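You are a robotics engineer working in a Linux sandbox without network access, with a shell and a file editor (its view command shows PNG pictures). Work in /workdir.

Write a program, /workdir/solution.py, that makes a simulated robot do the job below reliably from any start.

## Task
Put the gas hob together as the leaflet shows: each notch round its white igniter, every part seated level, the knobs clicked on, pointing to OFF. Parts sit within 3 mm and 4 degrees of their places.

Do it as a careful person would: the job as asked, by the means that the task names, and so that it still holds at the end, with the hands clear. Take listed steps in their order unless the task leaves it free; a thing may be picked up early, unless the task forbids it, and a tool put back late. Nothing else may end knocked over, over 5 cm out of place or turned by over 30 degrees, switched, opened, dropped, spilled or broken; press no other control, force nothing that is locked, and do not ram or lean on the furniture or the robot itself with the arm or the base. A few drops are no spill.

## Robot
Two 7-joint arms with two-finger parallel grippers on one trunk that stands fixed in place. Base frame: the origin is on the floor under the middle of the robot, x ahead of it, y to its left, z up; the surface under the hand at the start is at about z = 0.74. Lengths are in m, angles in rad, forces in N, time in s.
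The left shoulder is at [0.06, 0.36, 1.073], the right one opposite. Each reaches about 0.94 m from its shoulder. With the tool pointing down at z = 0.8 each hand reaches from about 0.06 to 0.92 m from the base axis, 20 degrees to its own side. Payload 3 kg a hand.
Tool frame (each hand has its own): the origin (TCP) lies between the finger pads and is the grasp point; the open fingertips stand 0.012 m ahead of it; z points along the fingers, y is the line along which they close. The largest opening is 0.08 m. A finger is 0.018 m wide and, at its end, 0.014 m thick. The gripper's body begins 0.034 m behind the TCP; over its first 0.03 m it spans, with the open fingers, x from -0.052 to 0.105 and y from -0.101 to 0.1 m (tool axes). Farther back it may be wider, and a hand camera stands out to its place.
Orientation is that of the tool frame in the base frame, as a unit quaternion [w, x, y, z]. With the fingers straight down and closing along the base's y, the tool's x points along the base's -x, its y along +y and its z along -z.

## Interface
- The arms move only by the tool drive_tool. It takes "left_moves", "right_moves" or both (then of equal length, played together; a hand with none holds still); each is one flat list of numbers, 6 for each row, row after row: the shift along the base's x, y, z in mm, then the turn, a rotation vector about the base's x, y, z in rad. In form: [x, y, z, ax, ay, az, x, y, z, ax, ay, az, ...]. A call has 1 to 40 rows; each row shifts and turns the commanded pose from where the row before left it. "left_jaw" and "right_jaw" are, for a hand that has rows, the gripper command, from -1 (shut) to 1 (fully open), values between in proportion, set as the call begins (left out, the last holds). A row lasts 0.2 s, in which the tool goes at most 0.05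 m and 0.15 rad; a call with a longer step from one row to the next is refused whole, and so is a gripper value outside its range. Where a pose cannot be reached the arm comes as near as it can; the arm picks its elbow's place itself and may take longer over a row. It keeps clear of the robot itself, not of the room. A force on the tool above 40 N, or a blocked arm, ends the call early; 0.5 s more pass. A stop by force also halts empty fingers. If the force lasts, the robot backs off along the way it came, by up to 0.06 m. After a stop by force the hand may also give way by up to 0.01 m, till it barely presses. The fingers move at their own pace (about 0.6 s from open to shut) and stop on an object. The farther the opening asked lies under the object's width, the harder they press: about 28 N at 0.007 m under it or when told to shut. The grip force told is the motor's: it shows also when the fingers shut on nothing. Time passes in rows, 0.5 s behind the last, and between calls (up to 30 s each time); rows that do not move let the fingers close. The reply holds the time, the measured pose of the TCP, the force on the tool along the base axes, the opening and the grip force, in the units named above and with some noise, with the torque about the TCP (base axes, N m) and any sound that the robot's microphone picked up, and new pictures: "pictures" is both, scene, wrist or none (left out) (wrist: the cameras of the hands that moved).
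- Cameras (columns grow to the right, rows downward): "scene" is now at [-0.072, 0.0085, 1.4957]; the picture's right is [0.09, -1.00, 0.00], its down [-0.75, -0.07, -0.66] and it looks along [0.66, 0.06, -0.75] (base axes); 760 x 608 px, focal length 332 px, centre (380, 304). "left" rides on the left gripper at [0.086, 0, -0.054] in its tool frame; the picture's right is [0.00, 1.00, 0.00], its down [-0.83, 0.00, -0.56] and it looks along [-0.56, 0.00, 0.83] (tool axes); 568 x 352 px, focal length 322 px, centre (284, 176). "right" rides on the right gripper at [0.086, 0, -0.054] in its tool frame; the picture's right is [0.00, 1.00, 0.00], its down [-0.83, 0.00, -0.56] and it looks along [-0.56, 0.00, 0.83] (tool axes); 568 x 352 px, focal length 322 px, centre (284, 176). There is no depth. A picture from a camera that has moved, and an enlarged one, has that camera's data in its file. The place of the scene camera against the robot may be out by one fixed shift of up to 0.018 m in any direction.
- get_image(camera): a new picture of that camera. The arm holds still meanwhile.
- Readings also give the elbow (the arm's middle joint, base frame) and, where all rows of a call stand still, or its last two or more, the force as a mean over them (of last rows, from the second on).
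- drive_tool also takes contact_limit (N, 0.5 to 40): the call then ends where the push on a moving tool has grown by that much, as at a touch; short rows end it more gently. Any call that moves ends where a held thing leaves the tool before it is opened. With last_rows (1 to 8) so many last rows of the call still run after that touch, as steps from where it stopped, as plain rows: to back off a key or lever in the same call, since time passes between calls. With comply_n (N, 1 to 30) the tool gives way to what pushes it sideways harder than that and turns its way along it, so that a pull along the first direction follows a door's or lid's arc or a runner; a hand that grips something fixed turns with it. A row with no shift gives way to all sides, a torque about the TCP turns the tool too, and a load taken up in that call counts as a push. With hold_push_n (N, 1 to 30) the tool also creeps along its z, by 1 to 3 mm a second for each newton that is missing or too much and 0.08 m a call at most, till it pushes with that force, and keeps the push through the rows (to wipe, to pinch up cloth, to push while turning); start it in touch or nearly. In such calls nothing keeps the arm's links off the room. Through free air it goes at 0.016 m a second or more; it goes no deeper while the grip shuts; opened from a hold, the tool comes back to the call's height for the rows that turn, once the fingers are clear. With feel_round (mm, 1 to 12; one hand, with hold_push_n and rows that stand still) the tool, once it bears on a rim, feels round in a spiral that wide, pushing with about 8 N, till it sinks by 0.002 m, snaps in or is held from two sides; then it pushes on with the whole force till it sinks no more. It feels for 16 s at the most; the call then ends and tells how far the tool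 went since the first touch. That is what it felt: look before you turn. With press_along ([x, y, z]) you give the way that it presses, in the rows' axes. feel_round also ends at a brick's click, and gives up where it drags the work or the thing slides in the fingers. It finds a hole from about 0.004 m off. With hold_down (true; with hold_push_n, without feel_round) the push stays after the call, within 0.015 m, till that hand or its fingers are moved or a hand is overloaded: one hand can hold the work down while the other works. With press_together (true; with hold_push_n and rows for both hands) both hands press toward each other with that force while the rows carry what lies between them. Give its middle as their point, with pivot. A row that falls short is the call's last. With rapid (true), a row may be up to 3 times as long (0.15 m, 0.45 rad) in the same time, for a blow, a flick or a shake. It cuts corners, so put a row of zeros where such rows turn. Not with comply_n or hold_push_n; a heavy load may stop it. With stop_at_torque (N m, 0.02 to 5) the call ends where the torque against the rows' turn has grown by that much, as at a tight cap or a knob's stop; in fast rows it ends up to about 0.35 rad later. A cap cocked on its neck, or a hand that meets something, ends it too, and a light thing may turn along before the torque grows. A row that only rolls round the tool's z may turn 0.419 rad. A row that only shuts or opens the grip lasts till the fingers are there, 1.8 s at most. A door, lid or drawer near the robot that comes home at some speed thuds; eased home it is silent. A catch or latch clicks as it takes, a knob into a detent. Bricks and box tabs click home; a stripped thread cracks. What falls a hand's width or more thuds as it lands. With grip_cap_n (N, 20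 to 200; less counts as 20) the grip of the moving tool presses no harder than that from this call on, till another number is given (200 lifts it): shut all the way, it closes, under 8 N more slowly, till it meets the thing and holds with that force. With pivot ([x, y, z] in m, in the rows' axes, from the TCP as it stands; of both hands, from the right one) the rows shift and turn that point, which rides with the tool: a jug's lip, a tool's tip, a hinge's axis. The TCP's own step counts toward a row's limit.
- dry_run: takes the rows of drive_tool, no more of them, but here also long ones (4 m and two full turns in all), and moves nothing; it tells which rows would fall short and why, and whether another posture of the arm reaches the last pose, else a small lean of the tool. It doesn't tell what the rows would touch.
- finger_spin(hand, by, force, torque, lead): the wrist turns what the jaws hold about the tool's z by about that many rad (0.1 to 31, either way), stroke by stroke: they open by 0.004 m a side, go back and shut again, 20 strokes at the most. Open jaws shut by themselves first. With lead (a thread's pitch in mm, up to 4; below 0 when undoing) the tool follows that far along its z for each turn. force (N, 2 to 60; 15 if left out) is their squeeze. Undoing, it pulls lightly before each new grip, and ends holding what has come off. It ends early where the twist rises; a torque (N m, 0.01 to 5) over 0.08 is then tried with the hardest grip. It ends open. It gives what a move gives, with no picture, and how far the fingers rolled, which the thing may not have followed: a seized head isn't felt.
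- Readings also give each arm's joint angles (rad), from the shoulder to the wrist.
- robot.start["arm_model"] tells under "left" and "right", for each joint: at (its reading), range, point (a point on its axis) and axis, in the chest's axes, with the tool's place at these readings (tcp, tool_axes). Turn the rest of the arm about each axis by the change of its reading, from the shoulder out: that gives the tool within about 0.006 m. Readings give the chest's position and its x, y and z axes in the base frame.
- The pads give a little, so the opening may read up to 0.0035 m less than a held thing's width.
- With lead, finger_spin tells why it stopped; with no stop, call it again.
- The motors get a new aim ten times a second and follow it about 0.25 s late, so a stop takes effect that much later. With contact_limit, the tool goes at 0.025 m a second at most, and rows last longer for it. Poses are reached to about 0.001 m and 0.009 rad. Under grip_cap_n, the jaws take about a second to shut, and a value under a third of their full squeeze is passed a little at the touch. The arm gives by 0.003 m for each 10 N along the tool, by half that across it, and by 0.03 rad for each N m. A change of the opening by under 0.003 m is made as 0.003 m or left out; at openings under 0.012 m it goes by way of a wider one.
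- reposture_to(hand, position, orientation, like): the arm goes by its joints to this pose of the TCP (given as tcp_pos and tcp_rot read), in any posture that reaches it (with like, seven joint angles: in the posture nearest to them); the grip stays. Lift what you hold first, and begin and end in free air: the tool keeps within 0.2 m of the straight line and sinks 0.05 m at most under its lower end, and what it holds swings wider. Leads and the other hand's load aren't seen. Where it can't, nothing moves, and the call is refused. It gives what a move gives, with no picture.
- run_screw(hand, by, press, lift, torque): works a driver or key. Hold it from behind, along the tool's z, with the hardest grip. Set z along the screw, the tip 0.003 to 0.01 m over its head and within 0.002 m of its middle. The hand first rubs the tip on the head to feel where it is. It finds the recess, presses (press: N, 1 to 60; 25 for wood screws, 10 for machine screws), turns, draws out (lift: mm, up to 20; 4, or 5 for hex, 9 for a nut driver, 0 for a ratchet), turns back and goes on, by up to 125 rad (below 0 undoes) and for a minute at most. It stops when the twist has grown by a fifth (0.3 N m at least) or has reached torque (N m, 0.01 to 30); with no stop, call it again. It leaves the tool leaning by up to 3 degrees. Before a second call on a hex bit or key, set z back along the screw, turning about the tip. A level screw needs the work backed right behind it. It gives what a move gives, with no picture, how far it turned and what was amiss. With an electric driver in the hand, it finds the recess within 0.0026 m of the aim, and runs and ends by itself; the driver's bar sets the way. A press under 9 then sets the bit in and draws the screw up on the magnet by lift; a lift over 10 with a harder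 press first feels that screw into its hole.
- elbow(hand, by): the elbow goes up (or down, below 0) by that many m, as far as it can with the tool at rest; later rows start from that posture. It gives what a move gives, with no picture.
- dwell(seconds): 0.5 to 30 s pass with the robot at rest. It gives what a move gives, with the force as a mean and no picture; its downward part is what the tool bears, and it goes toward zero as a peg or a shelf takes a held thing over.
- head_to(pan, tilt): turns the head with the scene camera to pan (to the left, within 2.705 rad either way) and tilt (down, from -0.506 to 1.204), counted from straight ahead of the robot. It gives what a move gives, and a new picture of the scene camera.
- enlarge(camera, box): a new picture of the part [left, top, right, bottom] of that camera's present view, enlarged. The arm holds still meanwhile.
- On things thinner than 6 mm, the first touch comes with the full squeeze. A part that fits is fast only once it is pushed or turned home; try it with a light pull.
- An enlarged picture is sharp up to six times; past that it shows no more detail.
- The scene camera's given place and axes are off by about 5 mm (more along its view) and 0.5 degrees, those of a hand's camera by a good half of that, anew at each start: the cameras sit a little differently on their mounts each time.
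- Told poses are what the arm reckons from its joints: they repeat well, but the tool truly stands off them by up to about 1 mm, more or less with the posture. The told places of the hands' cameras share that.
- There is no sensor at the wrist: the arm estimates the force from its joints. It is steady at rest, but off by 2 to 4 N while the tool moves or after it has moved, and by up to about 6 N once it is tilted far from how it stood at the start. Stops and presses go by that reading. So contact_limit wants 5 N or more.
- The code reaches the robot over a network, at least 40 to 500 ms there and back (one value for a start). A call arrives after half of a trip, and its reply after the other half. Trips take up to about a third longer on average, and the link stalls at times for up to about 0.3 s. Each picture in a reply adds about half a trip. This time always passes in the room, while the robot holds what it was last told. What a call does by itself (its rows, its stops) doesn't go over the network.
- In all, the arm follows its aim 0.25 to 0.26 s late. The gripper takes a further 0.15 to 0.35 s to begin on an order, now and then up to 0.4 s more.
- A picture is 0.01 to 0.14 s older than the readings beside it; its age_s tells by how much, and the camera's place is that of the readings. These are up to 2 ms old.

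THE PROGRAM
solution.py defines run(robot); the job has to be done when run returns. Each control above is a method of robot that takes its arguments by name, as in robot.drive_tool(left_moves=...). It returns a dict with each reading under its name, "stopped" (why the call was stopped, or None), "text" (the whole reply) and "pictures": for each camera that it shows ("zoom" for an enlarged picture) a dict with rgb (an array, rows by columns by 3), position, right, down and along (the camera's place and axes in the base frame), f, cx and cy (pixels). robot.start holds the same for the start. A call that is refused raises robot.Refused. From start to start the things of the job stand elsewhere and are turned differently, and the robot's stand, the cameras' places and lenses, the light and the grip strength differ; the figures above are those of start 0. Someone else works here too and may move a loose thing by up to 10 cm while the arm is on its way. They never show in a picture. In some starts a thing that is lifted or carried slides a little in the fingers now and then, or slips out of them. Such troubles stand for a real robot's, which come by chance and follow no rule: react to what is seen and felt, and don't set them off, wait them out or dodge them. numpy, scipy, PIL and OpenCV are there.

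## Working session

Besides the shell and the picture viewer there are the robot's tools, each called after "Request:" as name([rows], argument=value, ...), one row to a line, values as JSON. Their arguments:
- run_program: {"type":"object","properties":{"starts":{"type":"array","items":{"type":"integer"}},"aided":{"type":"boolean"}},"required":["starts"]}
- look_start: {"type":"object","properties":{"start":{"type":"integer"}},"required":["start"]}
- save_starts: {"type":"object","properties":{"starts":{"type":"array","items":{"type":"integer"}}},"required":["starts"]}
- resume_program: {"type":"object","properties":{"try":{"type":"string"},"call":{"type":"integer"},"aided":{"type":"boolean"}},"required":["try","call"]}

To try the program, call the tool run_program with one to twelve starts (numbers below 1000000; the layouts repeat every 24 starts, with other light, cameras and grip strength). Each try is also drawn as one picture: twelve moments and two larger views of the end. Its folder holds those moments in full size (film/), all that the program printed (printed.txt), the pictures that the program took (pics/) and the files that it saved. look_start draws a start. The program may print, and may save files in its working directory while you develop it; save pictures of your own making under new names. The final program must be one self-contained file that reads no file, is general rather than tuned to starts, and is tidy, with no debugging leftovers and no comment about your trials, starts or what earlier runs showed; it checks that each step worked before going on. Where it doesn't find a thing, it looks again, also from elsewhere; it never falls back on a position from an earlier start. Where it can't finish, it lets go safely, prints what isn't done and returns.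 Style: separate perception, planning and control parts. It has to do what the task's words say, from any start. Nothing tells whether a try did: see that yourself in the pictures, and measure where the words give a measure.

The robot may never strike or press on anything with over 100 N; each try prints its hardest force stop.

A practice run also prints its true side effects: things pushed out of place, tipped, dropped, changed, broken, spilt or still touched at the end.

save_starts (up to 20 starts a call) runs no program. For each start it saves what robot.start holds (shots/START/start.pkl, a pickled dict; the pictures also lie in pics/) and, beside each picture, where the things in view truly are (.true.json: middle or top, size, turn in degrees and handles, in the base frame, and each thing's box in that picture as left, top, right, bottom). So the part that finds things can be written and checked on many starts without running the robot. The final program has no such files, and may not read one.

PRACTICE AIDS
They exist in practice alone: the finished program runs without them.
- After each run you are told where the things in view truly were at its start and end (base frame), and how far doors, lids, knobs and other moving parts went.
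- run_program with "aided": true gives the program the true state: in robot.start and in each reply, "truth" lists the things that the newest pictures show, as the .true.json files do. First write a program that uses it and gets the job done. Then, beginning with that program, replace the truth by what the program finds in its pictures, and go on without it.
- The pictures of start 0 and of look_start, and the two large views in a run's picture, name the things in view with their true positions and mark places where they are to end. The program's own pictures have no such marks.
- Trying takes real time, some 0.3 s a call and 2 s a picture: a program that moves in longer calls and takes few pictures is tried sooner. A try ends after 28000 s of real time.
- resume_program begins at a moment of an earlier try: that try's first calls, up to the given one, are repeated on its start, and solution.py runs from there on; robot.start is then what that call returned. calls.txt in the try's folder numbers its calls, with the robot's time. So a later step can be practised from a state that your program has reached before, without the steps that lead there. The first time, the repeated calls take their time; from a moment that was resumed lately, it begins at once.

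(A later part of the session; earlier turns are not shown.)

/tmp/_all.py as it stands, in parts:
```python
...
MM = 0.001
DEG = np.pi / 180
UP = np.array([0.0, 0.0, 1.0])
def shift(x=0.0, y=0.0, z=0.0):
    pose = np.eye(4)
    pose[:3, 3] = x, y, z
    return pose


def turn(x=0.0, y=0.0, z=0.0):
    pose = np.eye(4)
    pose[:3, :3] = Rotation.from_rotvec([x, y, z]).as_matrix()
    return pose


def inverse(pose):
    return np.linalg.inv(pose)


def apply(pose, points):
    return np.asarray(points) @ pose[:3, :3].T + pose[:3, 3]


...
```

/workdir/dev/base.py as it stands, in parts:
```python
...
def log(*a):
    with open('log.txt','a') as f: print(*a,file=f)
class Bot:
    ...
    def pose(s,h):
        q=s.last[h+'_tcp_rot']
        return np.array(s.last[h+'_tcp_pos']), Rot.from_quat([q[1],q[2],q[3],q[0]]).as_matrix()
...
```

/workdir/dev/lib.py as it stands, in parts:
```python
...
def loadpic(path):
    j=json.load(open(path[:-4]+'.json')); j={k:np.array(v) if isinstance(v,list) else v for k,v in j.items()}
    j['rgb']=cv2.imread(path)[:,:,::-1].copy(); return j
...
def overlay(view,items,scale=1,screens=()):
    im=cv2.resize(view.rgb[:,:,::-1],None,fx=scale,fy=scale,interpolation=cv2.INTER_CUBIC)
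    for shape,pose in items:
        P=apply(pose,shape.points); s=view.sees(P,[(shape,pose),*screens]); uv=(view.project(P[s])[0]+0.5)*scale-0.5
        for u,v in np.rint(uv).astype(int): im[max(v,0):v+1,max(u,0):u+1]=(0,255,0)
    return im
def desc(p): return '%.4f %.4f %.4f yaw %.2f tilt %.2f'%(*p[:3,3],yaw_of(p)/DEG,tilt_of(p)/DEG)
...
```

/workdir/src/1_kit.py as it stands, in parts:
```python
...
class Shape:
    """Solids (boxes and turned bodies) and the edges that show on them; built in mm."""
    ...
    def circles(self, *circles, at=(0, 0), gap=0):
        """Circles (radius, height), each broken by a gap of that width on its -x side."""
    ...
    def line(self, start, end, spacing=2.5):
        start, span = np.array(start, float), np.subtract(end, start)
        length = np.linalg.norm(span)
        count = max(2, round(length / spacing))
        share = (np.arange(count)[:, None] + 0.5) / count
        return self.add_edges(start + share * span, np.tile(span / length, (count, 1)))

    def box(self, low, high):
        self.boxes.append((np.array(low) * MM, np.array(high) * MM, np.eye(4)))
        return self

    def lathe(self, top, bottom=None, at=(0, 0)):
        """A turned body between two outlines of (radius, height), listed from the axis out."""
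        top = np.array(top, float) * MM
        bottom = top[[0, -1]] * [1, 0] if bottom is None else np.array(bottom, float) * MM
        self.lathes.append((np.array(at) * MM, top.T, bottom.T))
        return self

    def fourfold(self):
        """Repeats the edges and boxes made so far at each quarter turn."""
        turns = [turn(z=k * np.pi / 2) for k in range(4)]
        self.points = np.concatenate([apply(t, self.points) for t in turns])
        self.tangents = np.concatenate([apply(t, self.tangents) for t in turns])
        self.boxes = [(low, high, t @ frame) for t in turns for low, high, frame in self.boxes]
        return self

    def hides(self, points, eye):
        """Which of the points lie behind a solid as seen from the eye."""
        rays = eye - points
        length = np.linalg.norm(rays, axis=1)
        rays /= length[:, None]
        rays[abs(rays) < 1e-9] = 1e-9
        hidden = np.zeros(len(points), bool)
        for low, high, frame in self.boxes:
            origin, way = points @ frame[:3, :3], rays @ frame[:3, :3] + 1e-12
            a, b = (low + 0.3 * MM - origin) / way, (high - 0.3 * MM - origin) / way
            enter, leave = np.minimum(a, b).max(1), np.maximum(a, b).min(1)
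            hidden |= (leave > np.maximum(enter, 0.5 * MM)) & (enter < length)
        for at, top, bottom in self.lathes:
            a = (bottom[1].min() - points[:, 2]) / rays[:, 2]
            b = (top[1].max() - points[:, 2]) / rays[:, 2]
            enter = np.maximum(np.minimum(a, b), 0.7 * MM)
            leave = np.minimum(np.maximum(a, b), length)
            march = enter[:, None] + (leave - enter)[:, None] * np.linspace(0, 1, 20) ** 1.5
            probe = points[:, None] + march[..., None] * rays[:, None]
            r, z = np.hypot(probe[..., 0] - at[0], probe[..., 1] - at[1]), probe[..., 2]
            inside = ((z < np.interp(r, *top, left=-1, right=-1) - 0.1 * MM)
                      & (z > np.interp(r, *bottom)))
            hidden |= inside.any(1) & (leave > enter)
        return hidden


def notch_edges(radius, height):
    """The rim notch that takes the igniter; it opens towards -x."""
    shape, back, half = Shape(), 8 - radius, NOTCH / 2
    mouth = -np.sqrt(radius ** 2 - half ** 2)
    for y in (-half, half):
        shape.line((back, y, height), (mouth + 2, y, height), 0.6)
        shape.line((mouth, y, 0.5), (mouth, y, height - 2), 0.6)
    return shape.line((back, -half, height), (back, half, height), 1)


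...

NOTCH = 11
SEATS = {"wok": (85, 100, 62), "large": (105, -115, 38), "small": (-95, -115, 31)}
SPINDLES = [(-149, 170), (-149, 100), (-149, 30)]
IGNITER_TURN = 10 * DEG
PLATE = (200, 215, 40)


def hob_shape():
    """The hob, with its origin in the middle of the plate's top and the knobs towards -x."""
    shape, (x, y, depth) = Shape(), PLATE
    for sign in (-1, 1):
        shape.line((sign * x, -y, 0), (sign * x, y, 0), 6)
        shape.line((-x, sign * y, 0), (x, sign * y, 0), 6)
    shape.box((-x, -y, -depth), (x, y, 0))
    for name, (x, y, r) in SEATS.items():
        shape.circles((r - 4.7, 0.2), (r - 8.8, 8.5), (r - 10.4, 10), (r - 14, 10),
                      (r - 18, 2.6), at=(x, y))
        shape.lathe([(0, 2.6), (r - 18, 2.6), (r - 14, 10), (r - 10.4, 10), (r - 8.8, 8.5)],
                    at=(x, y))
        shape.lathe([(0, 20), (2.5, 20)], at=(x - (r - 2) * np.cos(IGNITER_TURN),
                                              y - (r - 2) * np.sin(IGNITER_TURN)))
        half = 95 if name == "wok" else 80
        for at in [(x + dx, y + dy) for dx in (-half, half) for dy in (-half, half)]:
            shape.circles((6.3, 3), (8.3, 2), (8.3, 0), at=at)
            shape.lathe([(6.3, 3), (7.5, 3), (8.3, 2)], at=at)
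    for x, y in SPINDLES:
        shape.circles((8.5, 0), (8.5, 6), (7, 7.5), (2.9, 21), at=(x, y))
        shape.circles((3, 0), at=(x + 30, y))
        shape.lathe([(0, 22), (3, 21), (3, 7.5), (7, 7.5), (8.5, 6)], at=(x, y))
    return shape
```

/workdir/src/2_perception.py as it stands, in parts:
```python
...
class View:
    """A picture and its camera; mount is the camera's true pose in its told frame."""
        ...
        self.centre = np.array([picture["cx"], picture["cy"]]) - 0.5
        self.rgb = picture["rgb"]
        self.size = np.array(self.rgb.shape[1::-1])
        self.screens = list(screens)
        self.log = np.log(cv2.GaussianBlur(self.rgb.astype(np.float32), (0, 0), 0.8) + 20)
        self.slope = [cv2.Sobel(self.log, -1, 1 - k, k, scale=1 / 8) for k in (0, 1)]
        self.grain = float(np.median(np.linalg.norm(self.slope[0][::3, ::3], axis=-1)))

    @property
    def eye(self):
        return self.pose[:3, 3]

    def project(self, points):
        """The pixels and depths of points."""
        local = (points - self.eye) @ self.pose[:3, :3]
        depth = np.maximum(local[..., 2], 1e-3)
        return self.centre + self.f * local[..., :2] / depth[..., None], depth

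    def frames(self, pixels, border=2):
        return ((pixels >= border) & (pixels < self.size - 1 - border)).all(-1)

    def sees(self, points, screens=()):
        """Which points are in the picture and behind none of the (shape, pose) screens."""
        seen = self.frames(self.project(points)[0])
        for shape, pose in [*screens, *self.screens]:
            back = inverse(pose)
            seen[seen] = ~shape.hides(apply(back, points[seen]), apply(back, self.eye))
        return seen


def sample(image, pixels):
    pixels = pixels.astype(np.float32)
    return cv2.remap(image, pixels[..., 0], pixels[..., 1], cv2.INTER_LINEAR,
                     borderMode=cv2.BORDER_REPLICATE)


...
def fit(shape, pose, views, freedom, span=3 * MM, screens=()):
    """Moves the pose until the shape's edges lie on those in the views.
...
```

```bash
cd /workdir
python3 - <<'E'
s=open('src/1_kit.py').read()
head=s[:s.index('def notch_edges')]
head=head.replace('''    def hides(self, points, eye):''','''    @property
    def radius(self):
        return np.hypot(*self.points[:, :2].T).max()

    @property
    def height(self):
        return self.points[:, 2].max()

    def top(self, points):
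        """The height of the solids over points of the xy plane; -inf where there is none."""
        top = np.full(points.shape[:-1], -np.inf)
        for low, high, frame in self.boxes:
            local = points @ frame[:2, :2]
            inside = ((local >= low[:2]) & (local <= high[:2])).all(-1)
            top[inside] = np.maximum(top[inside], high[2])
        for at, outline, _ in self.lathes:
            r = np.hypot(points[..., 0] - at[0], points[..., 1] - at[1])
            top = np.maximum(top, np.interp(r, *outline, left=-np.inf, right=-np.inf))
        return top

    def hides(self, points, eye):''')
tail='''NOTCH = 11
PLATE = (208, 218.5, 40)
SEATS = {"wok": (85, 100, 62, 96), "large": (105, -115, 38, 81), "small": (-95, -115, 31, 81)}
SPINDLES = [(-150, 170), (-150, 100), (-150, 30)]
IGNITER_TURN = 11.3 * DEG


def wok_base_shape():
    return (Shape().circles((62, 10.4), (60, 12), gap=NOTCH + 2)
            .circles((39, 18.3), (37.5, 20), (35.5, 20), (15, 24), (10, 24), (15, 12))
            .lathe([(0, 12), (60, 12), (62, 10.4)])
            .lathe([(35.5, 20), (37.5, 20), (39, 18.3)], [(35.5, 12), (39, 12)])
            .lathe([(9, 23), (10, 24), (15, 24)], [(9, 12), (15, 12)]))


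def crown_shape(r):
    return (Shape().circles((r, 8.4), (r - 2, 10), gap=NOTCH + 2)
            .circles((r - 8, 20), (r - 12, 20), (7, 13))
            .lathe([(0, 13), (r - 13, 13), (r - 13, 19), (r - 12, 20), (r - 8, 20),
                    (r - 8, 10), (r - 2, 10), (r, 8.4)]))


def notch_shape(radius, height):
    """The rim notch that takes the igniter; it opens towards -x."""
    shape, back, half = Shape(), 8 - radius, NOTCH / 2
    mouth = -np.sqrt(radius ** 2 - half ** 2)
    for y in (-half, half):
        shape.line((back, y, height), (mouth + 2, y, height), 0.6)
        shape.line((mouth, y, 0.5), (mouth, y, height - 2), 0.6)
    return shape.line((back, -half, height), (back, half, height), 1)


def flame_ring_shape():
    return (Shape().circles((54, 16), (54, 0), (41, 16))
            .lathe([(40, 15), (41, 16), (54, 16)]))


def inner_crown_shape():
    return (Shape().circles((19, 19), (19, 8), (13, 19))
            .lathe([(0, 13), (12, 13), (12, 18), (13, 19), (19, 19)], [(0, 8), (19, 8)]))


def ring_cap_shape():
    return (Shape().circles((56, 9), (56, 5), (54, 11), (37, 11), (35, 9))
            .lathe([(35, 9), (37, 11), (54, 11), (56, 9)], [(35, 0), (40, 0), (40, 5), (56, 5)]))


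def cap_shape(r):
    return (Shape().circles((r, 9), (r, 5))
            .lathe([(0, 12), (r / 2, 11.3), (r - 2, 9.7), (r, 9)], [(0, 5), (r, 5)]))


def bezel_shape():
    return (Shape().circles((23, 0), (23, 7), (22.2, 8), (9.25, 8))
            .lathe([(9.25, 8), (22.2, 8), (23, 7)]))


def knob_shape():
    return (Shape().circles((19, 0), (17.4, 20.5), (16, 22.5))
            .lathe([(0, 22.5), (16, 22.5), (17.4, 20.5), (19, 0)]))


def pointer_shape():
    """The white line on a knob; it points towards +x."""
    shape = Shape()
    for y in (-1.4, 1.4):
        shape.line((2, y, 22.8), (16.5, y, 22.8), 0.7)
    return shape


def support_shape(half, tip):
    """A square frame on four feet, with an arm that reaches in from each side."""
    shape, outer, inner = Shape(), half + 3.8, half - 3.8
    for x in (outer, inner):
        for z in (9.5, 17):
            shape.line((x, -x, z), (x, x, z), 4)
    for y in (-3.35, 3.35):
        shape.line((tip, y, 55), (half + 3, y, 55))
        shape.line((tip, y, 48), (inner, y, 48))
        shape.line((half + 3, y, 17), (half + 3, y, 55))
        shape.line((inner, y, 17), (inner, y, 48))
    shape.line((tip, -3.35, 55), (tip, 3.35, 55), 1.5)
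    shape.box((inner, -outer, 9.5), (outer, outer, 17))
    shape.box((tip, -3.35, 48), (half + 3, 3.35, 55))
    shape.box((inner, -3.35, 16), (half + 3, 3.35, 49))
    shape.box((half - 5, half - 5, 0), (half + 5, half + 5, 10))
    return shape.fourfold()


def coffee_ring_shape():
    """The slots on its underside lie along x and y."""
    return Shape().circles((40.6, 12), (36, 12)).lathe([(36, 12), (40.6, 12), (41, 11.4)])


def spoke_shape():
    """The spokes of the coffee ring, halfway between its slots."""
    shape = Shape()
    for y in (-1.8, 1.8):
        shape.line(*apply(turn(z=45 * DEG), [(11.2, y, 12), (36, y, 12)]), 1.5)
    return shape.fourfold()


def hob_shape():
    """The hob, with its origin in the middle of the plate's top and the knobs towards -x."""
    shape, (x, y, depth) = Shape(), PLATE
    for sign in (-1, 1):
        shape.line((sign * x, -y, 0), (sign * x, y, 0), 6)
        shape.line((-x, sign * y, 0), (x, sign * y, 0), 6)
    shape.box((-x, -y, -depth), (x, y, 0))
    for x, y, r, half in SEATS.values():
        shape.circles((r - 4.75, 0), (r - 9, 8.1), (r - 10.4, 9.6), (r - 14, 9.6),
                      (r - 17.9, 2.9), at=(x, y))
        shape.lathe([(0, 2.9), (r - 17.9, 2.9), (r - 14, 9.6), (r - 10.4, 9.6), (r - 9, 8.1),
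                     (r - 4.75, 0)], at=(x, y))
        shape.lathe([(0, 18.3), (2.5, 18.3)], at=(x - (r - 3.5) * np.cos(IGNITER_TURN),
                                                  y - (r - 3.5) * np.sin(IGNITER_TURN)))
        for at in [(x + dx, y + dy) for dx in (-half, half) for dy in (-half, half)]:
            shape.circles((6.4, 3), (8.4, 2), (8.4, 0), at=at)
            shape.lathe([(6.4, 3), (7.5, 3), (8.4, 2)], at=at)
    for x, y in SPINDLES:
        shape.circles((8.3, 0), (8.3, 5.4), (6.9, 6.9), (2.8, 20.6), at=(x, y))
        shape.circles((2.9, 0), at=(x + 31, y))
        shape.lathe([(0, 21.6), (2.8, 20.6), (3, 6.9), (6.9, 6.9), (8.3, 5.4)], at=(x, y))
    return shape


def hand_shape(opening):
    """The fingers and the gripper's body in the tool frame, as they block the view."""
    shape, half = Shape().box((-22, -102, -100), (22, 102, -34)), opening / MM / 2
    for side in (-1, 1):
        for width, thickness, back, front in ((9.7, 15, -8, 12.7), (11, 20, -18, -6),
                                              (12, 27, -35, -16)):
            near, far = sorted((side * (half - 0.5), side * (half + thickness)))
            shape.box((-width, near, back), (width, far, front))
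    return shape


HOB = hob_shape()


@dataclass(frozen=True, eq=False)
class Grip:
    """How a kind of part is held; lengths in mm."""
    width: float            # the opening that holds it
    free: float             # the opening that clears it; less than width where the fingers spread
    tips: float             # the height of the fingertips over its foot
    offset: float = 0       # from its axis to the TCP, along the closing line
    step: float = 15 * DEG  # between the ways round the axis that it can be taken
    lean: float = 45 * DEG  # the most that the tool may lean about the closing line


@dataclass(frozen=True, eq=False)
class Kind:
    name: str
    shape: Shape
    tone: str               # black, grey, brass or mirror
    face: tuple             # radius and height (mm) where that tone shows
    grip: Grip
    period: float = 0       # the turn after which it looks the same; 0 for any
    mark: Shape = None      # what shows the turn of a round part


FULL, QUARTER = 360 * DEG, 90 * DEG
WOK_BASE = Kind("wok burner base", wok_base_shape(), "grey", (48, 12),
                Grip(30, 36, 15, lean=0), FULL, notch_shape(62, 12))
LARGE_CROWN = Kind("large burner crown", crown_shape(38), "grey", (28, 20),
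                   Grip(60, 72, 12.5), FULL, notch_shape(38, 10))
SMALL_CROWN = Kind("small burner crown", crown_shape(31), "grey", (21, 20),
                   Grip(46, 58, 12.5), FULL, notch_shape(31, 10))
FLAME_RING = Kind("brass flame ring", flame_ring_shape(), "brass", (47.5, 16),
                  Grip(14, 24, 9.5, offset=47, lean=30 * DEG))
INNER_CROWN = Kind("brass inner crown", inner_crown_shape(), "brass", (16, 19), Grip(38, 46, 9))
RING_CAP = Kind("black ring cap", ring_cap_shape(), "black", (45.5, 11),
                Grip(22, 26, 4, offset=45, lean=15 * DEG))
WOK_CAP = Kind("wok burner cap", cap_shape(21), "black", (14, 11), Grip(42, 52, 4.5))
LARGE_CAP = Kind("large burner cap", cap_shape(34), "black", (26, 10.5), Grip(68, 80, 2.5))
SMALL_CAP = Kind("small burner cap", cap_shape(27), "black", (20, 10.5), Grip(54, 66, 2.5))
BEZEL = Kind("knob bezel", bezel_shape(), "mirror", (16, 8), Grip(46, 55, 2.5))
KNOB = Kind("control knob", knob_shape(), "black", (10, 22.5),
            Grip(36.5, 47, 8, lean=20 * DEG), FULL, pointer_shape())
LARGE_SUPPORT = Kind("large pan support", support_shape(96, 29.7), "black", (60, 55),
                     Grip(33.8, 22, 48, step=QUARTER, lean=30 * DEG), QUARTER)
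SMALL_SUPPORT = Kind("small pan support", support_shape(81, 20), "black", (50, 55),
                     Grip(13.8, 4, 48, step=QUARTER, lean=30 * DEG), QUARTER)
COFFEE_RING = Kind("coffee pot ring", coffee_ring_shape(), "mirror", (38.3, 12),
                   Grip(5.5, 16, 5.5, offset=38.3, step=QUARTER, lean=15 * DEG),
                   QUARTER, spoke_shape())


@dataclass(frozen=True, eq=False)
class Place:
    """Where a part belongs: its pose on the hob, and the place of the part that locates it."""
    name: str
    kind: Kind
    pose: np.ndarray
    base: "Place" = None


def leaflet_steps():
    """The places, in the order in which the leaflet fills them."""
    def on_hob(name, kind, at, height, yaw=0.0):
        return Place(name, kind, shift(at[0] * MM, at[1] * MM, height * MM) @ turn(z=yaw))

    def on(base, kind, height):
        return Place(kind.name, kind, base.pose @ shift(z=height * MM), base)

    wok, large, small = [on_hob(kind.name, kind, SEATS[seat], 4, IGNITER_TURN) for seat, kind
                         in zip(SEATS, (WOK_BASE, LARGE_CROWN, SMALL_CROWN))]
    ring, inner = on(wok, FLAME_RING, 12), on(wok, INNER_CROWN, 16)
    caps = [on(ring, RING_CAP, 11), on(inner, WOK_CAP, 14),
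            on(large, LARGE_CAP, 15), on(small, SMALL_CAP, 15)]
    sides = list(zip(("left", "middle", "right"), SPINDLES))
    bezels = [on_hob(f"{side} bezel", BEZEL, at, 0) for side, at in sides]
    knobs = [on_hob(f"{side} knob", KNOB, at, 8) for side, at in sides]
    supports = [on_hob(f"pan support of the {seat} burner", kind, SEATS[seat], 0) for seat, kind
                in zip(SEATS, (LARGE_SUPPORT, SMALL_SUPPORT, SMALL_SUPPORT))]
    return [wok, large, small, ring, inner, *caps, *bezels, *knobs, *supports,
            on(supports[-1], COFFEE_RING, 52)]


PLACES = leaflet_steps()


'''
open('src/1_kit.py','w').write(head+tail)
E
cat >> src/2_perception.py <<'E'
class EdgeMap:
    """The edges of some views, laid out on level planes over a rectangle (low to high)."""

    def __init__(self, views, low, high, pitch):
        self.views, self.pitch = views, pitch
        ticks = [np.arange(low[k], high[k], pitch) for k in (0, 1)]
        self.cells = np.stack(np.meshgrid(*ticks, 0.0, indexing="ij"), -1)[:, :, 0]
        self.images = []
        for view in views:
            pixel = np.linalg.norm(self.cells.mean((0, 1)) + TABLE_GUESS * UP - view.eye) / view.f
            self.images.append(cv2.GaussianBlur(view.log, (0, 0), 0.3 * pitch / pixel))
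        self.layers = {}

    def layer(self, z):
        """Edge strength times the cosine and the sine of twice the edge's direction."""
        key = round(z / self.pitch * 2)
        if key not in self.layers:
            field = np.zeros((*self.cells.shape[:2], 2), np.float32)
            for view, image in zip(self.views, self.images):
                pixels = view.project(self.cells + z * UP)[0]
                gx, gy = np.gradient(sample(image, pixels), axis=(0, 1))
                xx, yy, xy = (gx * gx).sum(-1), (gy * gy).sum(-1), (gx * gy).sum(-1)
                edges = np.stack([yy - xx, -2 * xy], -1) / (xx + yy + 0.005)[..., None]
                inside = view.frames(pixels, 4)
                field[inside] = edges[inside]
            self.layers[key] = cv2.split(cv2.GaussianBlur(field, (0, 0), 0.6))
        return self.layers[key]

    def response(self, shape, z, yaw):
        """For each cell, how well the edges match the shape if it stood there."""
        used = (abs(shape.tangents[:, 2]) < 0.5) & ~shape.hides(shape.points, 5 * UP)
        points, tangents = (apply(turn(z=yaw), p[used]) for p in (shape.points, shape.tangents))
        angle = 2 * np.arctan2(tangents[:, 1], tangents[:, 0])
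        cells = np.rint(points / self.pitch).astype(int)
        half, total = abs(cells[:, :2]).max(), 0
        for level in np.unique(cells[:, 2]):
            here = cells[:, 2] == level
            for field, weights in zip(self.layer(z + level * self.pitch),
                                      (np.cos(angle), np.sin(angle))):
                kernel = np.zeros((2 * half + 1, 2 * half + 1), np.float32)
                np.add.at(kernel, tuple(cells[here, :2].T + half), weights[here])
                total += cv2.filter2D(field, -1, kernel, borderType=cv2.BORDER_CONSTANT)
        return total / len(points)

    def candidates(self, shape, z, yaws, count):
        """The likeliest poses of a shape that stands level at height z."""
        responses = np.array([self.response(shape, z, yaw) for yaw in yaws])
        best = responses.max(0)
        peaks = np.argwhere((best == ndimage.maximum_filter(best, 15)) & (best > 0.08))
        peaks = sorted(map(tuple, peaks), key=lambda cell: -best[cell])[:count]
        return [shift(*self.cells[i, j, :2], z) @ turn(z=yaws[responses[:, i, j].argmax()])
                for i, j in peaks]


def freedom_of(across, height, tilt, yaw):
    """The freedom of a fit, from mm and degrees."""
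    return np.array([across * MM, across * MM, height * MM, tilt * DEG, tilt * DEG, yaw * DEG])


def colour_of(kind, pose, views):
    """The median logarithm of the colour on the part's top face."""
    angle = np.arange(16) * (kind.period if kind.mark is None and kind.period else FULL / 16)
    radius, height = np.array(kind.face) * MM
    points = apply(pose, np.c_[radius * np.cos(angle), radius * np.sin(angle), 0 * angle + height])
    colours = [sample(view.log, view.project(points)[0][None])[0, view.sees(points)]
               for view in views]
    colours = np.concatenate(colours)
    return np.median(colours, axis=0) if len(colours) else np.full(3, np.nan)


E
cat >> src/1_kit.py <<'E'
E
sed -i 's/^NOTCH = 11$/TABLE_GUESS = 0.74\nNOTCH = 11/' src/1_kit.py
cat > /tmp/r.py <<'E'
exec(open('/workdir/dev/lib.py').read())
for s in range(12):
    t0=time.time()
    Z=sorted(glob.glob(f'runs/009_start{s}/pics/*zoom.png'))
    V=[View(loadpic(z),np.eye(4)) for z in Z]
    M=EdgeMap(V,(0.2,-0.6),(1.1,0.8),0.006)
    c=M.candidates(HOB,0.78,np.arange(-45,46,2.5)*DEG,2); t1=time.time()
    f=fit(HOB,c[0],V,freedom_of(10,15,1,2),span=0.02); f2=fit(HOB,f.pose,V,freedom_of(5,10,1,1),span=0.005)
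    print(s,len(V),desc(c[0]),'|',desc(f.pose),'%.2f'%f.quality,'|',desc(f2.pose),'%.2f %.2f'%(f2.quality,f2.share),'%.1f %.1f'%(t1-t0,time.time()-t1))
    if s==2: cv2.imwrite('/tmp/m.png',overlay(V[1],[(HOB,f2.pose)],2))
E
python3 /tmp/r.py
```

```text
0 3 0.5900 0.1080 0.7800 yaw 0.00 tilt 0.00 | 0.6051 0.1134 0.7625 yaw 0.13 tilt 0.70 0.57 | 0.6051 0.1134 0.7626 yaw 0.13 tilt 0.69 0.58 0.81 2.4 0.8
1 3 0.6320 0.1020 0.7800 yaw 0.00 tilt 0.00 | 0.6296 0.1026 0.7839 yaw -0.09 tilt 0.45 0.57 | 0.6296 0.1027 0.7839 yaw -0.09 tilt 0.47 0.57 0.81 2.4 0.8
2 2 0.6740 0.1500 0.7800 yaw 0.00 tilt 0.00 | 0.6812 0.1541 0.7758 yaw -0.19 tilt 0.24 0.52 | 0.6812 0.1541 0.7758 yaw -0.19 tilt 0.24 0.52 0.81 2.4 0.8
3 2 0.6140 0.0960 0.7800 yaw 0.00 tilt 0.00 | 0.6234 0.1011 0.7694 yaw -0.04 tilt 0.63 0.55 | 0.6234 0.1011 0.7694 yaw -0.04 tilt 0.63 0.55 0.82 2.3 0.7
4 3 0.6080 0.1980 0.7800 yaw 0.00 tilt 0.00 | 0.6107 0.1981 0.7772 yaw -0.05 tilt 0.30 0.56 | 0.6108 0.1981 0.7772 yaw -0.05 tilt 0.29 0.57 0.81 2.4 0.7
5 3 0.6080 0.1020 0.7800 yaw 0.00 tilt 0.00 | 0.6064 0.1007 0.7800 yaw 0.25 tilt 0.33 0.48 | 0.6064 0.1007 0.7800 yaw 0.25 tilt 0.33 0.48 0.83 2.6 0.8
6 3 0.6620 0.1440 0.7800 yaw 0.00 tilt 0.00 | 0.6617 0.1461 0.7800 yaw 0.30 tilt 0.32 0.53 | 0.6618 0.1462 0.7799 yaw 0.29 tilt 0.31 0.54 0.82 2.4 0.8
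7 3 0.6140 0.0840 0.7800 yaw 0.00 tilt 0.00 | 0.6248 0.0876 0.7706 yaw -0.40 tilt 0.29 0.49 | 0.6249 0.0876 0.7705 yaw -0.40 tilt 0.28 0.49 0.82 2.3 0.7
8 3 0.5960 0.1980 0.7800 yaw 0.00 tilt 0.00 | 0.6010 0.2004 0.7759 yaw -0.22 tilt 0.54 0.58 | 0.6010 0.2004 0.7759 yaw -0.23 tilt 0.54 0.58 0.82 2.4 0.7
9 3 0.6320 0.1080 0.7800 yaw 0.00 tilt 0.00 | 0.6229 0.1067 0.7858 yaw 0.23 tilt 0.61 0.53 | 0.6229 0.1067 0.7858 yaw 0.22 tilt 0.63 0.54 0.82 2.3 0.7
10 3 0.6140 0.1980 0.7800 yaw 0.00 tilt 0.00 | 0.6310 0.2041 0.7647 yaw -0.08 tilt 0.17 0.56 | 0.6310 0.2041 0.7647 yaw -0.08 tilt 0.16 0.57 0.82 2.3 0.8
11 3 0.6200 0.0900 0.7800 yaw 0.00 tilt 0.00 | 0.6223 0.0927 0.7790 yaw 0.14 tilt 0.47 0.56 | 0.6222 0.0927 0.7791 yaw 0.14 tilt 0.48 0.56 0.82 2.3 0.8
```

View /tmp/m.png

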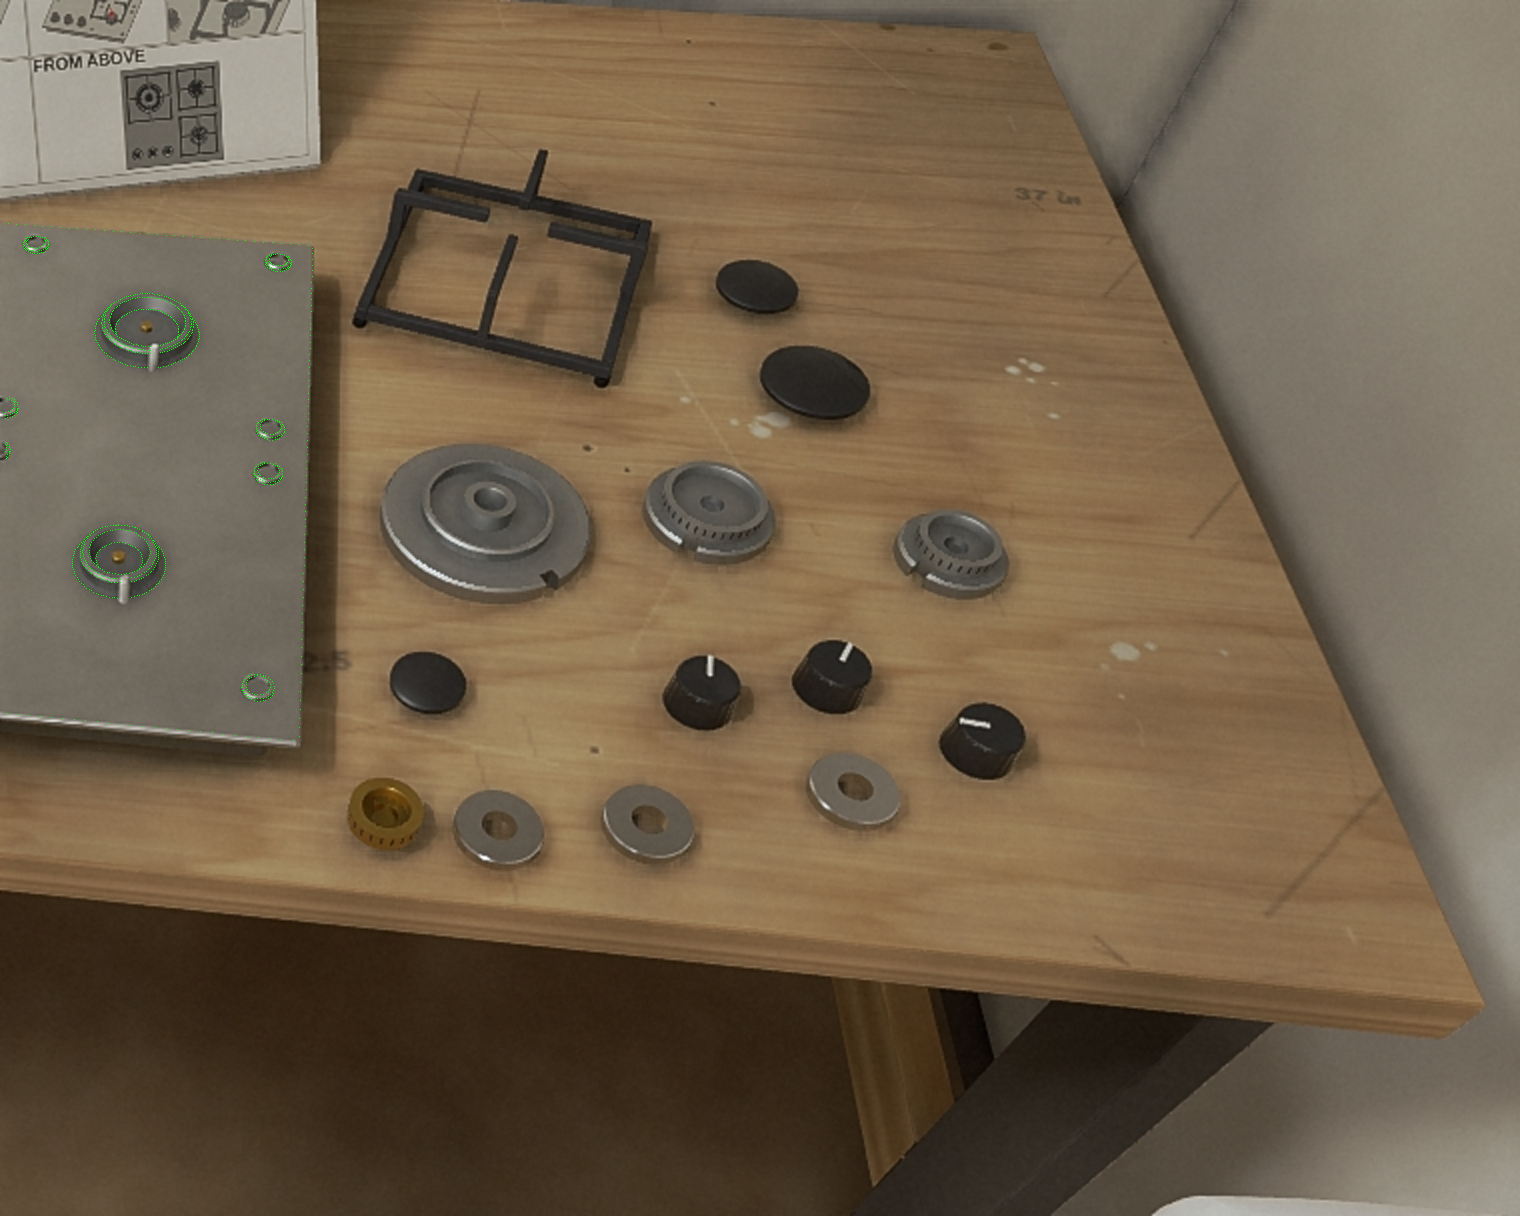

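```bash
cd /workdir && cat >> dev/lib.py <<'E'
def truth(s):
    out={}
    for f in glob.glob(f'/workdir/shots/{s%24}/**/*.true.json',recursive=True):
        for t in json.load(open(f))['things']: out[(t['name'],*t['centre'])]=t
    return list(out.values())
E
cat > /tmp/r.py <<'E'
exec(open('/workdir/dev/lib.py').read())
KINDS=list(dict.fromkeys(p.kind for p in PLACES))
res=[]
for s in map(int,sys.argv[1:]):
    t0=time.time()
    P=[loadpic(z) for z in sorted(glob.glob(f'runs/009_start{s}/pics/*zoom.png'))]
    V=[View(p,np.eye(4)) for p in P]
    c=EdgeMap(V,(0.4,-0.3),(0.9,0.5),0.006).candidates(HOB,0.78,np.arange(-5,6,2.5)*DEG,1)
    f=fit(HOB,c[0],V,freedom_of(10,15,1,2),span=0.02)
    true=shift(round(f.pose[0,3]/0.05-0.4)*0.05+0.02,round(f.pose[1,3]/0.05)*0.05,0.78)
    mount=inverse(V[0].told)@true@inverse(f.pose)@V[0].told
    V=[View(p,mount) for p in P]
    T=truth(s); fine=EdgeMap(V,(0.25,-0.75),(1.1,0.95),0.002); coarse=EdgeMap(V,(0.25,-0.75),(1.1,0.95),0.005)
    for k in KINDS:
        n=sum(p.kind is k for p in PLACES); sup=k.period and k.mark is None
        C=(coarse if sup else fine).candidates(k.shape,0.74,np.arange(-45,45,3)*DEG if sup else [0],n+4)
        for r,p in enumerate(C):
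            f=fit(k.shape,p,V,freedom_of(3,0.7,0.2,2 if sup else 0),span=0.005 if sup else 0.003)
            d=[(np.hypot(*(f.pose[:2,3]-t['centre'][:2])),t['name']) for t in T]; dm,nm=min(d)
            ok=dm<0.012 and nm==k.name or (k is KNOB and dm>0.03 and r<3)
            res.append((s,k.name,r,ok,dm,nm,f.quality,f.share,colour_of(k,f.pose,V)))
    print(s,true[:2,3],'%.1f'%(time.time()-t0))
pickle.dump(res,open('/tmp/res%s.pkl'%sys.argv[1],'wb'))
E
python3 /tmp/r.py 0 1 2 3 4 5 & python3 /tmp/r.py 6 7 8 9 10 11; wait
cat > /tmp/s.py <<'E'
import pickle,numpy as np
np.set_printoptions(precision=2,suppress=True,linewidth=200)
R=pickle.load(open('/tmp/res0.pkl','rb'))+pickle.load(open('/tmp/res6.pkl','rb'))
for k in dict.fromkeys(r[1] for r in R):
    g=[r for r in R if r[1]==k and r[3]]; b=sorted([r for r in R if r[1]==k and not r[3]],key=lambda r:-r[6])
    c=np.array([r[8] for r in g]); L=c.mean(1); W=c[:,0]-c[:,2]
    print('%-18s n=%d rank<=%d err %.1f q %.2f-%.2f luma %.2f-%.2f warm %.2f-%.2f | false:'%(k,len(g),max(r[2] for r in g),1000*max(r[4] for r in g),min(r[6] for r in g),max(r[6] for r in g),L.min(),L.max(),W.min(),W.max()),['%.2f %s'%(r[6],r[5][:12] if r[4]<0.03 else '-') for r in b[:4]])
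E
python3 /tmp/s.py
```

```text
6 [0.67 0.15] 8.8
7 [0.62 0.1 ] 7.6
8 [0.62 0.2 ] 8.2
9 [0.62 0.1 ] 8.3
10 [0.62 0.2 ] 7.5
11 [0.62 0.1 ] 8.7
0 [0.62 0.1 ] 8.9
1 [0.62 0.1 ] 8.4
2 [0.67 0.15] 7.6
3 [0.62 0.1 ] 7.2
4 [0.62 0.2 ] 8.9
5 [0.62 0.1 ] 8.4
wok burner base    n=12 rank<=1 err 1.2 q 0.51-0.65 luma 4.65-4.91 warm 0.04-0.26 | false: ['0.29 black ring c', '0.29 black ring c', '0.29 brass flame ', '0.28 brass flame ']
large burner crown n=12 rank<=0 err 1.3 q 0.56-0.71 luma 4.69-4.92 warm 0.08-0.30 | false: ['0.41 wok burner b', '0.39 wok burner b', '0.38 wok burner b', '0.37 wok burner b']
small burner crown n=12 rank<=0 err 1.6 q 0.54-0.68 luma 4.66-4.88 warm 0.07-0.29 | false: ['0.32 -', '0.31 -', '0.31 -', '0.31 -']
brass flame ring   n=12 rank<=0 err 1.1 q 0.71-0.79 luma 4.64-4.91 warm 0.82-1.01 | false: ['0.46 -', '0.44 -', '0.43 -', '0.42 -']
brass inner crown  n=12 rank<=0 err 0.9 q 0.55-0.72 luma 4.40-4.66 warm 0.82-1.05 | false: ['0.48 -', '0.48 -', '0.46 -', '0.45 -']
black ring cap     n=12 rank<=0 err 1.2 q 0.57-0.68 luma 4.30-4.56 warm 0.00-0.23 | false: ['0.38 wok burner b', '0.35 wok burner b', '0.35 wok burner b', '0.33 wok burner b']
wok burner cap     n=12 rank<=0 err 1.0 q 0.71-0.83 luma 4.04-4.29 warm 0.03-0.25 | false: ['0.60 small burner', '0.57 small burner', '0.55 small burner', '0.55 small burner']
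large burner cap   n=12 rank<=0 err 1.4 q 0.70-0.83 luma 4.03-4.26 warm 0.03-0.24 | false: ['0.52 large burner', '0.51 large burner', '0.51 large burner', '0.50 large burner']
small burner cap   n=12 rank<=0 err 1.9 q 0.71-0.84 luma 4.06-4.27 warm 0.02-0.24 | false: ['0.55 large burner', '0.53 large burner', '0.53 large burner', '0.52 large burner']
knob bezel         n=36 rank<=4 err 1.8 q 0.56-0.71 luma 4.53-5.07 warm 0.07-0.33 | false: ['0.45 wok burner c', '0.44 small burner', '0.44 wok burner c', '0.44 small burner']
control knob       n=28 rank<=2 err 133.7 q 0.55-0.70 luma 3.99-4.26 warm 0.01-0.24 | false: ['0.66 -', '0.65 -', '0.64 -', '0.61 -']
large pan support  n=12 rank<=0 err 6.3 q 0.36-0.80 luma 4.18-4.49 warm 0.01-0.24 | false: ['0.35 small pan su', '0.34 small pan su', '0.33 small pan su', '0.32 small pan su']
small pan support  n=24 rank<=1 err 1.9 q 0.58-0.79 luma 4.12-4.49 warm 0.04-0.21 | false: ['0.36 -', '0.33 -', '0.33 -', '0.33 large pan su']
coffee pot ring    n=12 rank<=3 err 1.7 q 0.54-0.76 luma 4.87-5.18 warm 0.13-0.37 | false: ['0.64 wok burner b', '0.64 wok burner b', '0.60 wok burner b', '0.59 wok burner b']
```

```bash
cd /workdir && cat > /tmp/r.py <<'E'
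exec(open('/workdir/dev/lib.py').read())
def scene(s):
    P=[loadpic(z) for z in sorted(glob.glob(f'runs/009_start{s}/pics/*zoom.png'))]
    V=[View(p,np.eye(4)) for p in P]
    c=EdgeMap(V,(0.4,-0.3),(0.9,0.5),0.006).candidates(HOB,0.78,np.arange(-5,6,2.5)*DEG,1)
    f=fit(HOB,c[0],V,freedom_of(10,15,1,2),span=0.02)
    true=shift(round(f.pose[0,3]/0.05-0.4)*0.05+0.02,round(f.pose[1,3]/0.05)*0.05,0.78)
    mount=inverse(V[0].told)@true@inverse(f.pose)@V[0].told
    return View(loadpic(f'runs/009_start{s}/pics/002_scene.png'),mount),true
for s in range(12):
    v,hob=scene(s)
    L=v.log.mean(-1); W=v.log[...,0]-v.log[...,2]
    u0,v0=v.project(hob[:3,3]+[0.32,0,0.08])[0].astype(int)
    win=(slice(v0-90,v0+80),slice(u0-120,u0+120))
    m=np.zeros(L.shape,np.uint8); ref=np.percentile(L[v0-30:v0+30,u0-30:u0+30],80); wr=np.median(W[v0-30:v0+30,u0-30:u0+30])
    m[win]=((L>ref-0.1)&(W<wr+0.05))[win]
    m=cv2.morphologyEx(m,cv2.MORPH_CLOSE,np.ones((5,5)))
    cs=max(cv2.findContours(m,cv2.RETR_EXTERNAL,cv2.CHAIN_APPROX_NONE)[0],key=cv2.contourArea)
    q=cv2.approxPolyDP(cv2.convexHull(cs),6,True)[:,0].astype(float)
    if len(q)!=4: print(s,'n',len(q)); continue
    q=q[np.argsort(q[:,1])]; top=q[:2][np.argsort(q[:2,0])]; bot=q[2:][np.argsort(q[2:,0])]; q=np.r_[top,bot]
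    def res(x):
        P=shift(x[0],x[1],0.74)@turn(z=x[2])@turn(y=x[3]); w,h=x[4:]
        return (v.project(apply(P,[(0,w/2,h),(0,-w/2,h),(0,w/2,0),(0,-w/2,0)]))[0]-q).ravel()
    r=least_squares(res,[0.95,0.1,0,0.3,0.42,0.3]); print(s,hob[:2,3],'rel',r.x[:2]-hob[:2,3],r.x[2:4]/DEG,r.x[4:],'%.1f'%abs(r.fun).max())
E
python3 /tmp/r.py
```

```text
0 n 6
1 n 6
2 n 6
3 n 6
4 n 6
5 n 6
6 n 6
7 n 6
8 n 6
9 n 6
10 n 6
11 n 5
```

```bash
cd /workdir && python3 - <<'E'
import cv2,numpy as np
ims=[]
for s in (8,2,0):
    im=cv2.imread(f'runs/009_start{s}/pics/002_scene.png')[110:290,290:470]; ims.append(cv2.resize(im,None,fx=3,fy=3,interpolation=cv2.INTER_CUBIC))
cv2.imwrite('/tmp/m.png',np.hstack(ims))
E
```

```text
(no output)
```

View /tmp/m.png

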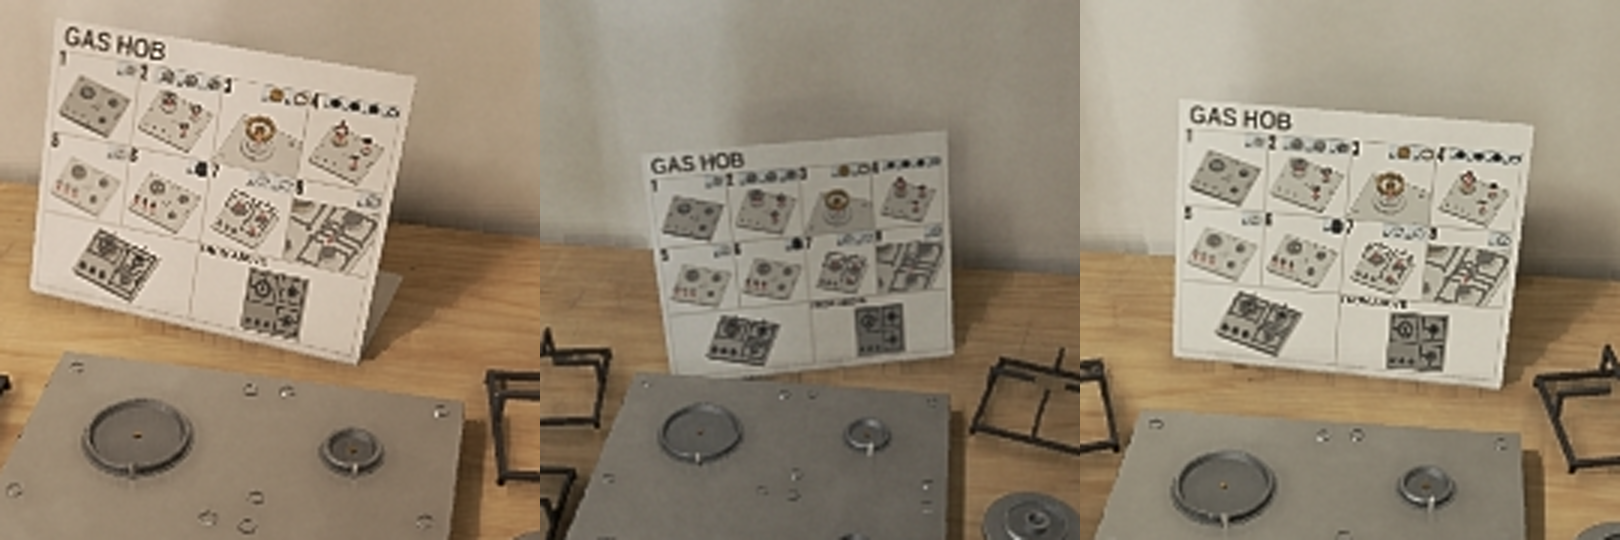

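```bash
cd /workdir && python3 - <<'E'
s=open('/tmp/r.py').read()
s=s[:s.index('for s in range(12)')]+'''
C={8:[(56,19),(416,76),(30,288),(358,365)],0:[(1179-1080,99),(1534-1080,125),(1174-1080,356),(1502-1080,388)]}
for s,q in C.items():
    v,hob=scene(s); q=(np.array(q)+0.5)/3-0.5+[290,110]
    def res(x):
        P=shift(x[0],x[1],0.74)@turn(z=x[2])@turn(y=x[3]); w,h=x[4:]
        return (v.project(apply(P,[(0,w/2,h),(0,-w/2,h),(0,w/2,0),(0,-w/2,0)]))[0]-q).ravel()
    r=least_squares(res,[0.95,0.1,0,0.3,0.42,0.3]); print(s,hob[:2,3],'rel',r.x[:2]-hob[:2,3],r.x[2:4]/DEG,r.x[4:],'%.1f'%abs(r.fun).max())
w,h=r.x[4:]*1000; a=r.x[3]; tx,tz=h*np.sin(a),h*np.cos(a); print(w,tx,tz)
S=Shape().line((0,-w/2,0),(0,w/2,0),8).line((tx,-w/2,tz),(tx,w/2,tz),8).line((0,w/2,0),(tx,w/2,tz),8).line((0,-w/2,0),(tx,-w/2,tz),8)
for s in range(12):
    v,hob=scene(s); t0=time.time()
    F=[fit(S,hob@shift(0.3,0,-0.04)@turn(z=y*DEG),[v],freedom_of(80,2,0.3,4),span=0.08,screens=[(HOB,hob)]) for y in range(-24,25,4)]
    f=max(F,key=lambda f:f.quality); f=fit(S,f.pose,[v],freedom_of(10,2,0.3,2),span=0.015,screens=[(HOB,hob)])
    print(s,desc(inverse(hob)@f.pose),'%.2f'%f.quality,'%.1f'%(time.time()-t0))
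'''
open('/tmp/r.py','w').write(s)
E
python3 /tmp/r.py
```

```text
8 [0.62 0.2 ] rel [0.334  0.1132] [-9.3566 29.7874] [0.423  0.3021] 0.3
0 [0.62 0.1 ] rel [0.3556 0.0076] [-3.1916 29.3085] [0.4224 0.3023] 0.3
422.43039453209354 148.0002001782059 263.64202104374687
0 0.3516 0.0087 -0.0377 yaw -3.57 tilt 0.08 0.83 0.3
1 0.2349 -0.0012 -0.0391 yaw 0.64 tilt 0.03 0.77 0.3
2 0.2955 -0.0235 -0.0391 yaw 16.32 tilt 0.13 0.74 0.3
3 0.3312 -0.0048 -0.0377 yaw -0.66 tilt 0.09 0.80 0.3
4 0.3096 0.0080 -0.0384 yaw -1.47 tilt 0.06 0.82 0.3
5 0.3484 -0.0836 -0.0376 yaw 6.49 tilt 0.05 0.72 0.3
6 0.2402 -0.0046 -0.0388 yaw -1.62 tilt 0.10 0.75 0.3
7 0.3427 0.0180 -0.0375 yaw 2.44 tilt 0.08 0.72 0.4
8 0.3292 0.1122 -0.0381 yaw -9.28 tilt 0.06 0.82 0.3
9 0.3291 -0.0041 -0.0383 yaw -1.35 tilt 0.09 0.80 0.4
10 0.3269 0.0194 -0.0384 yaw -11.19 tilt 0.02 0.81 0.4
11 0.3101 0.0927 -0.0378 yaw -6.78 tilt 0.14 0.82 0.3
```

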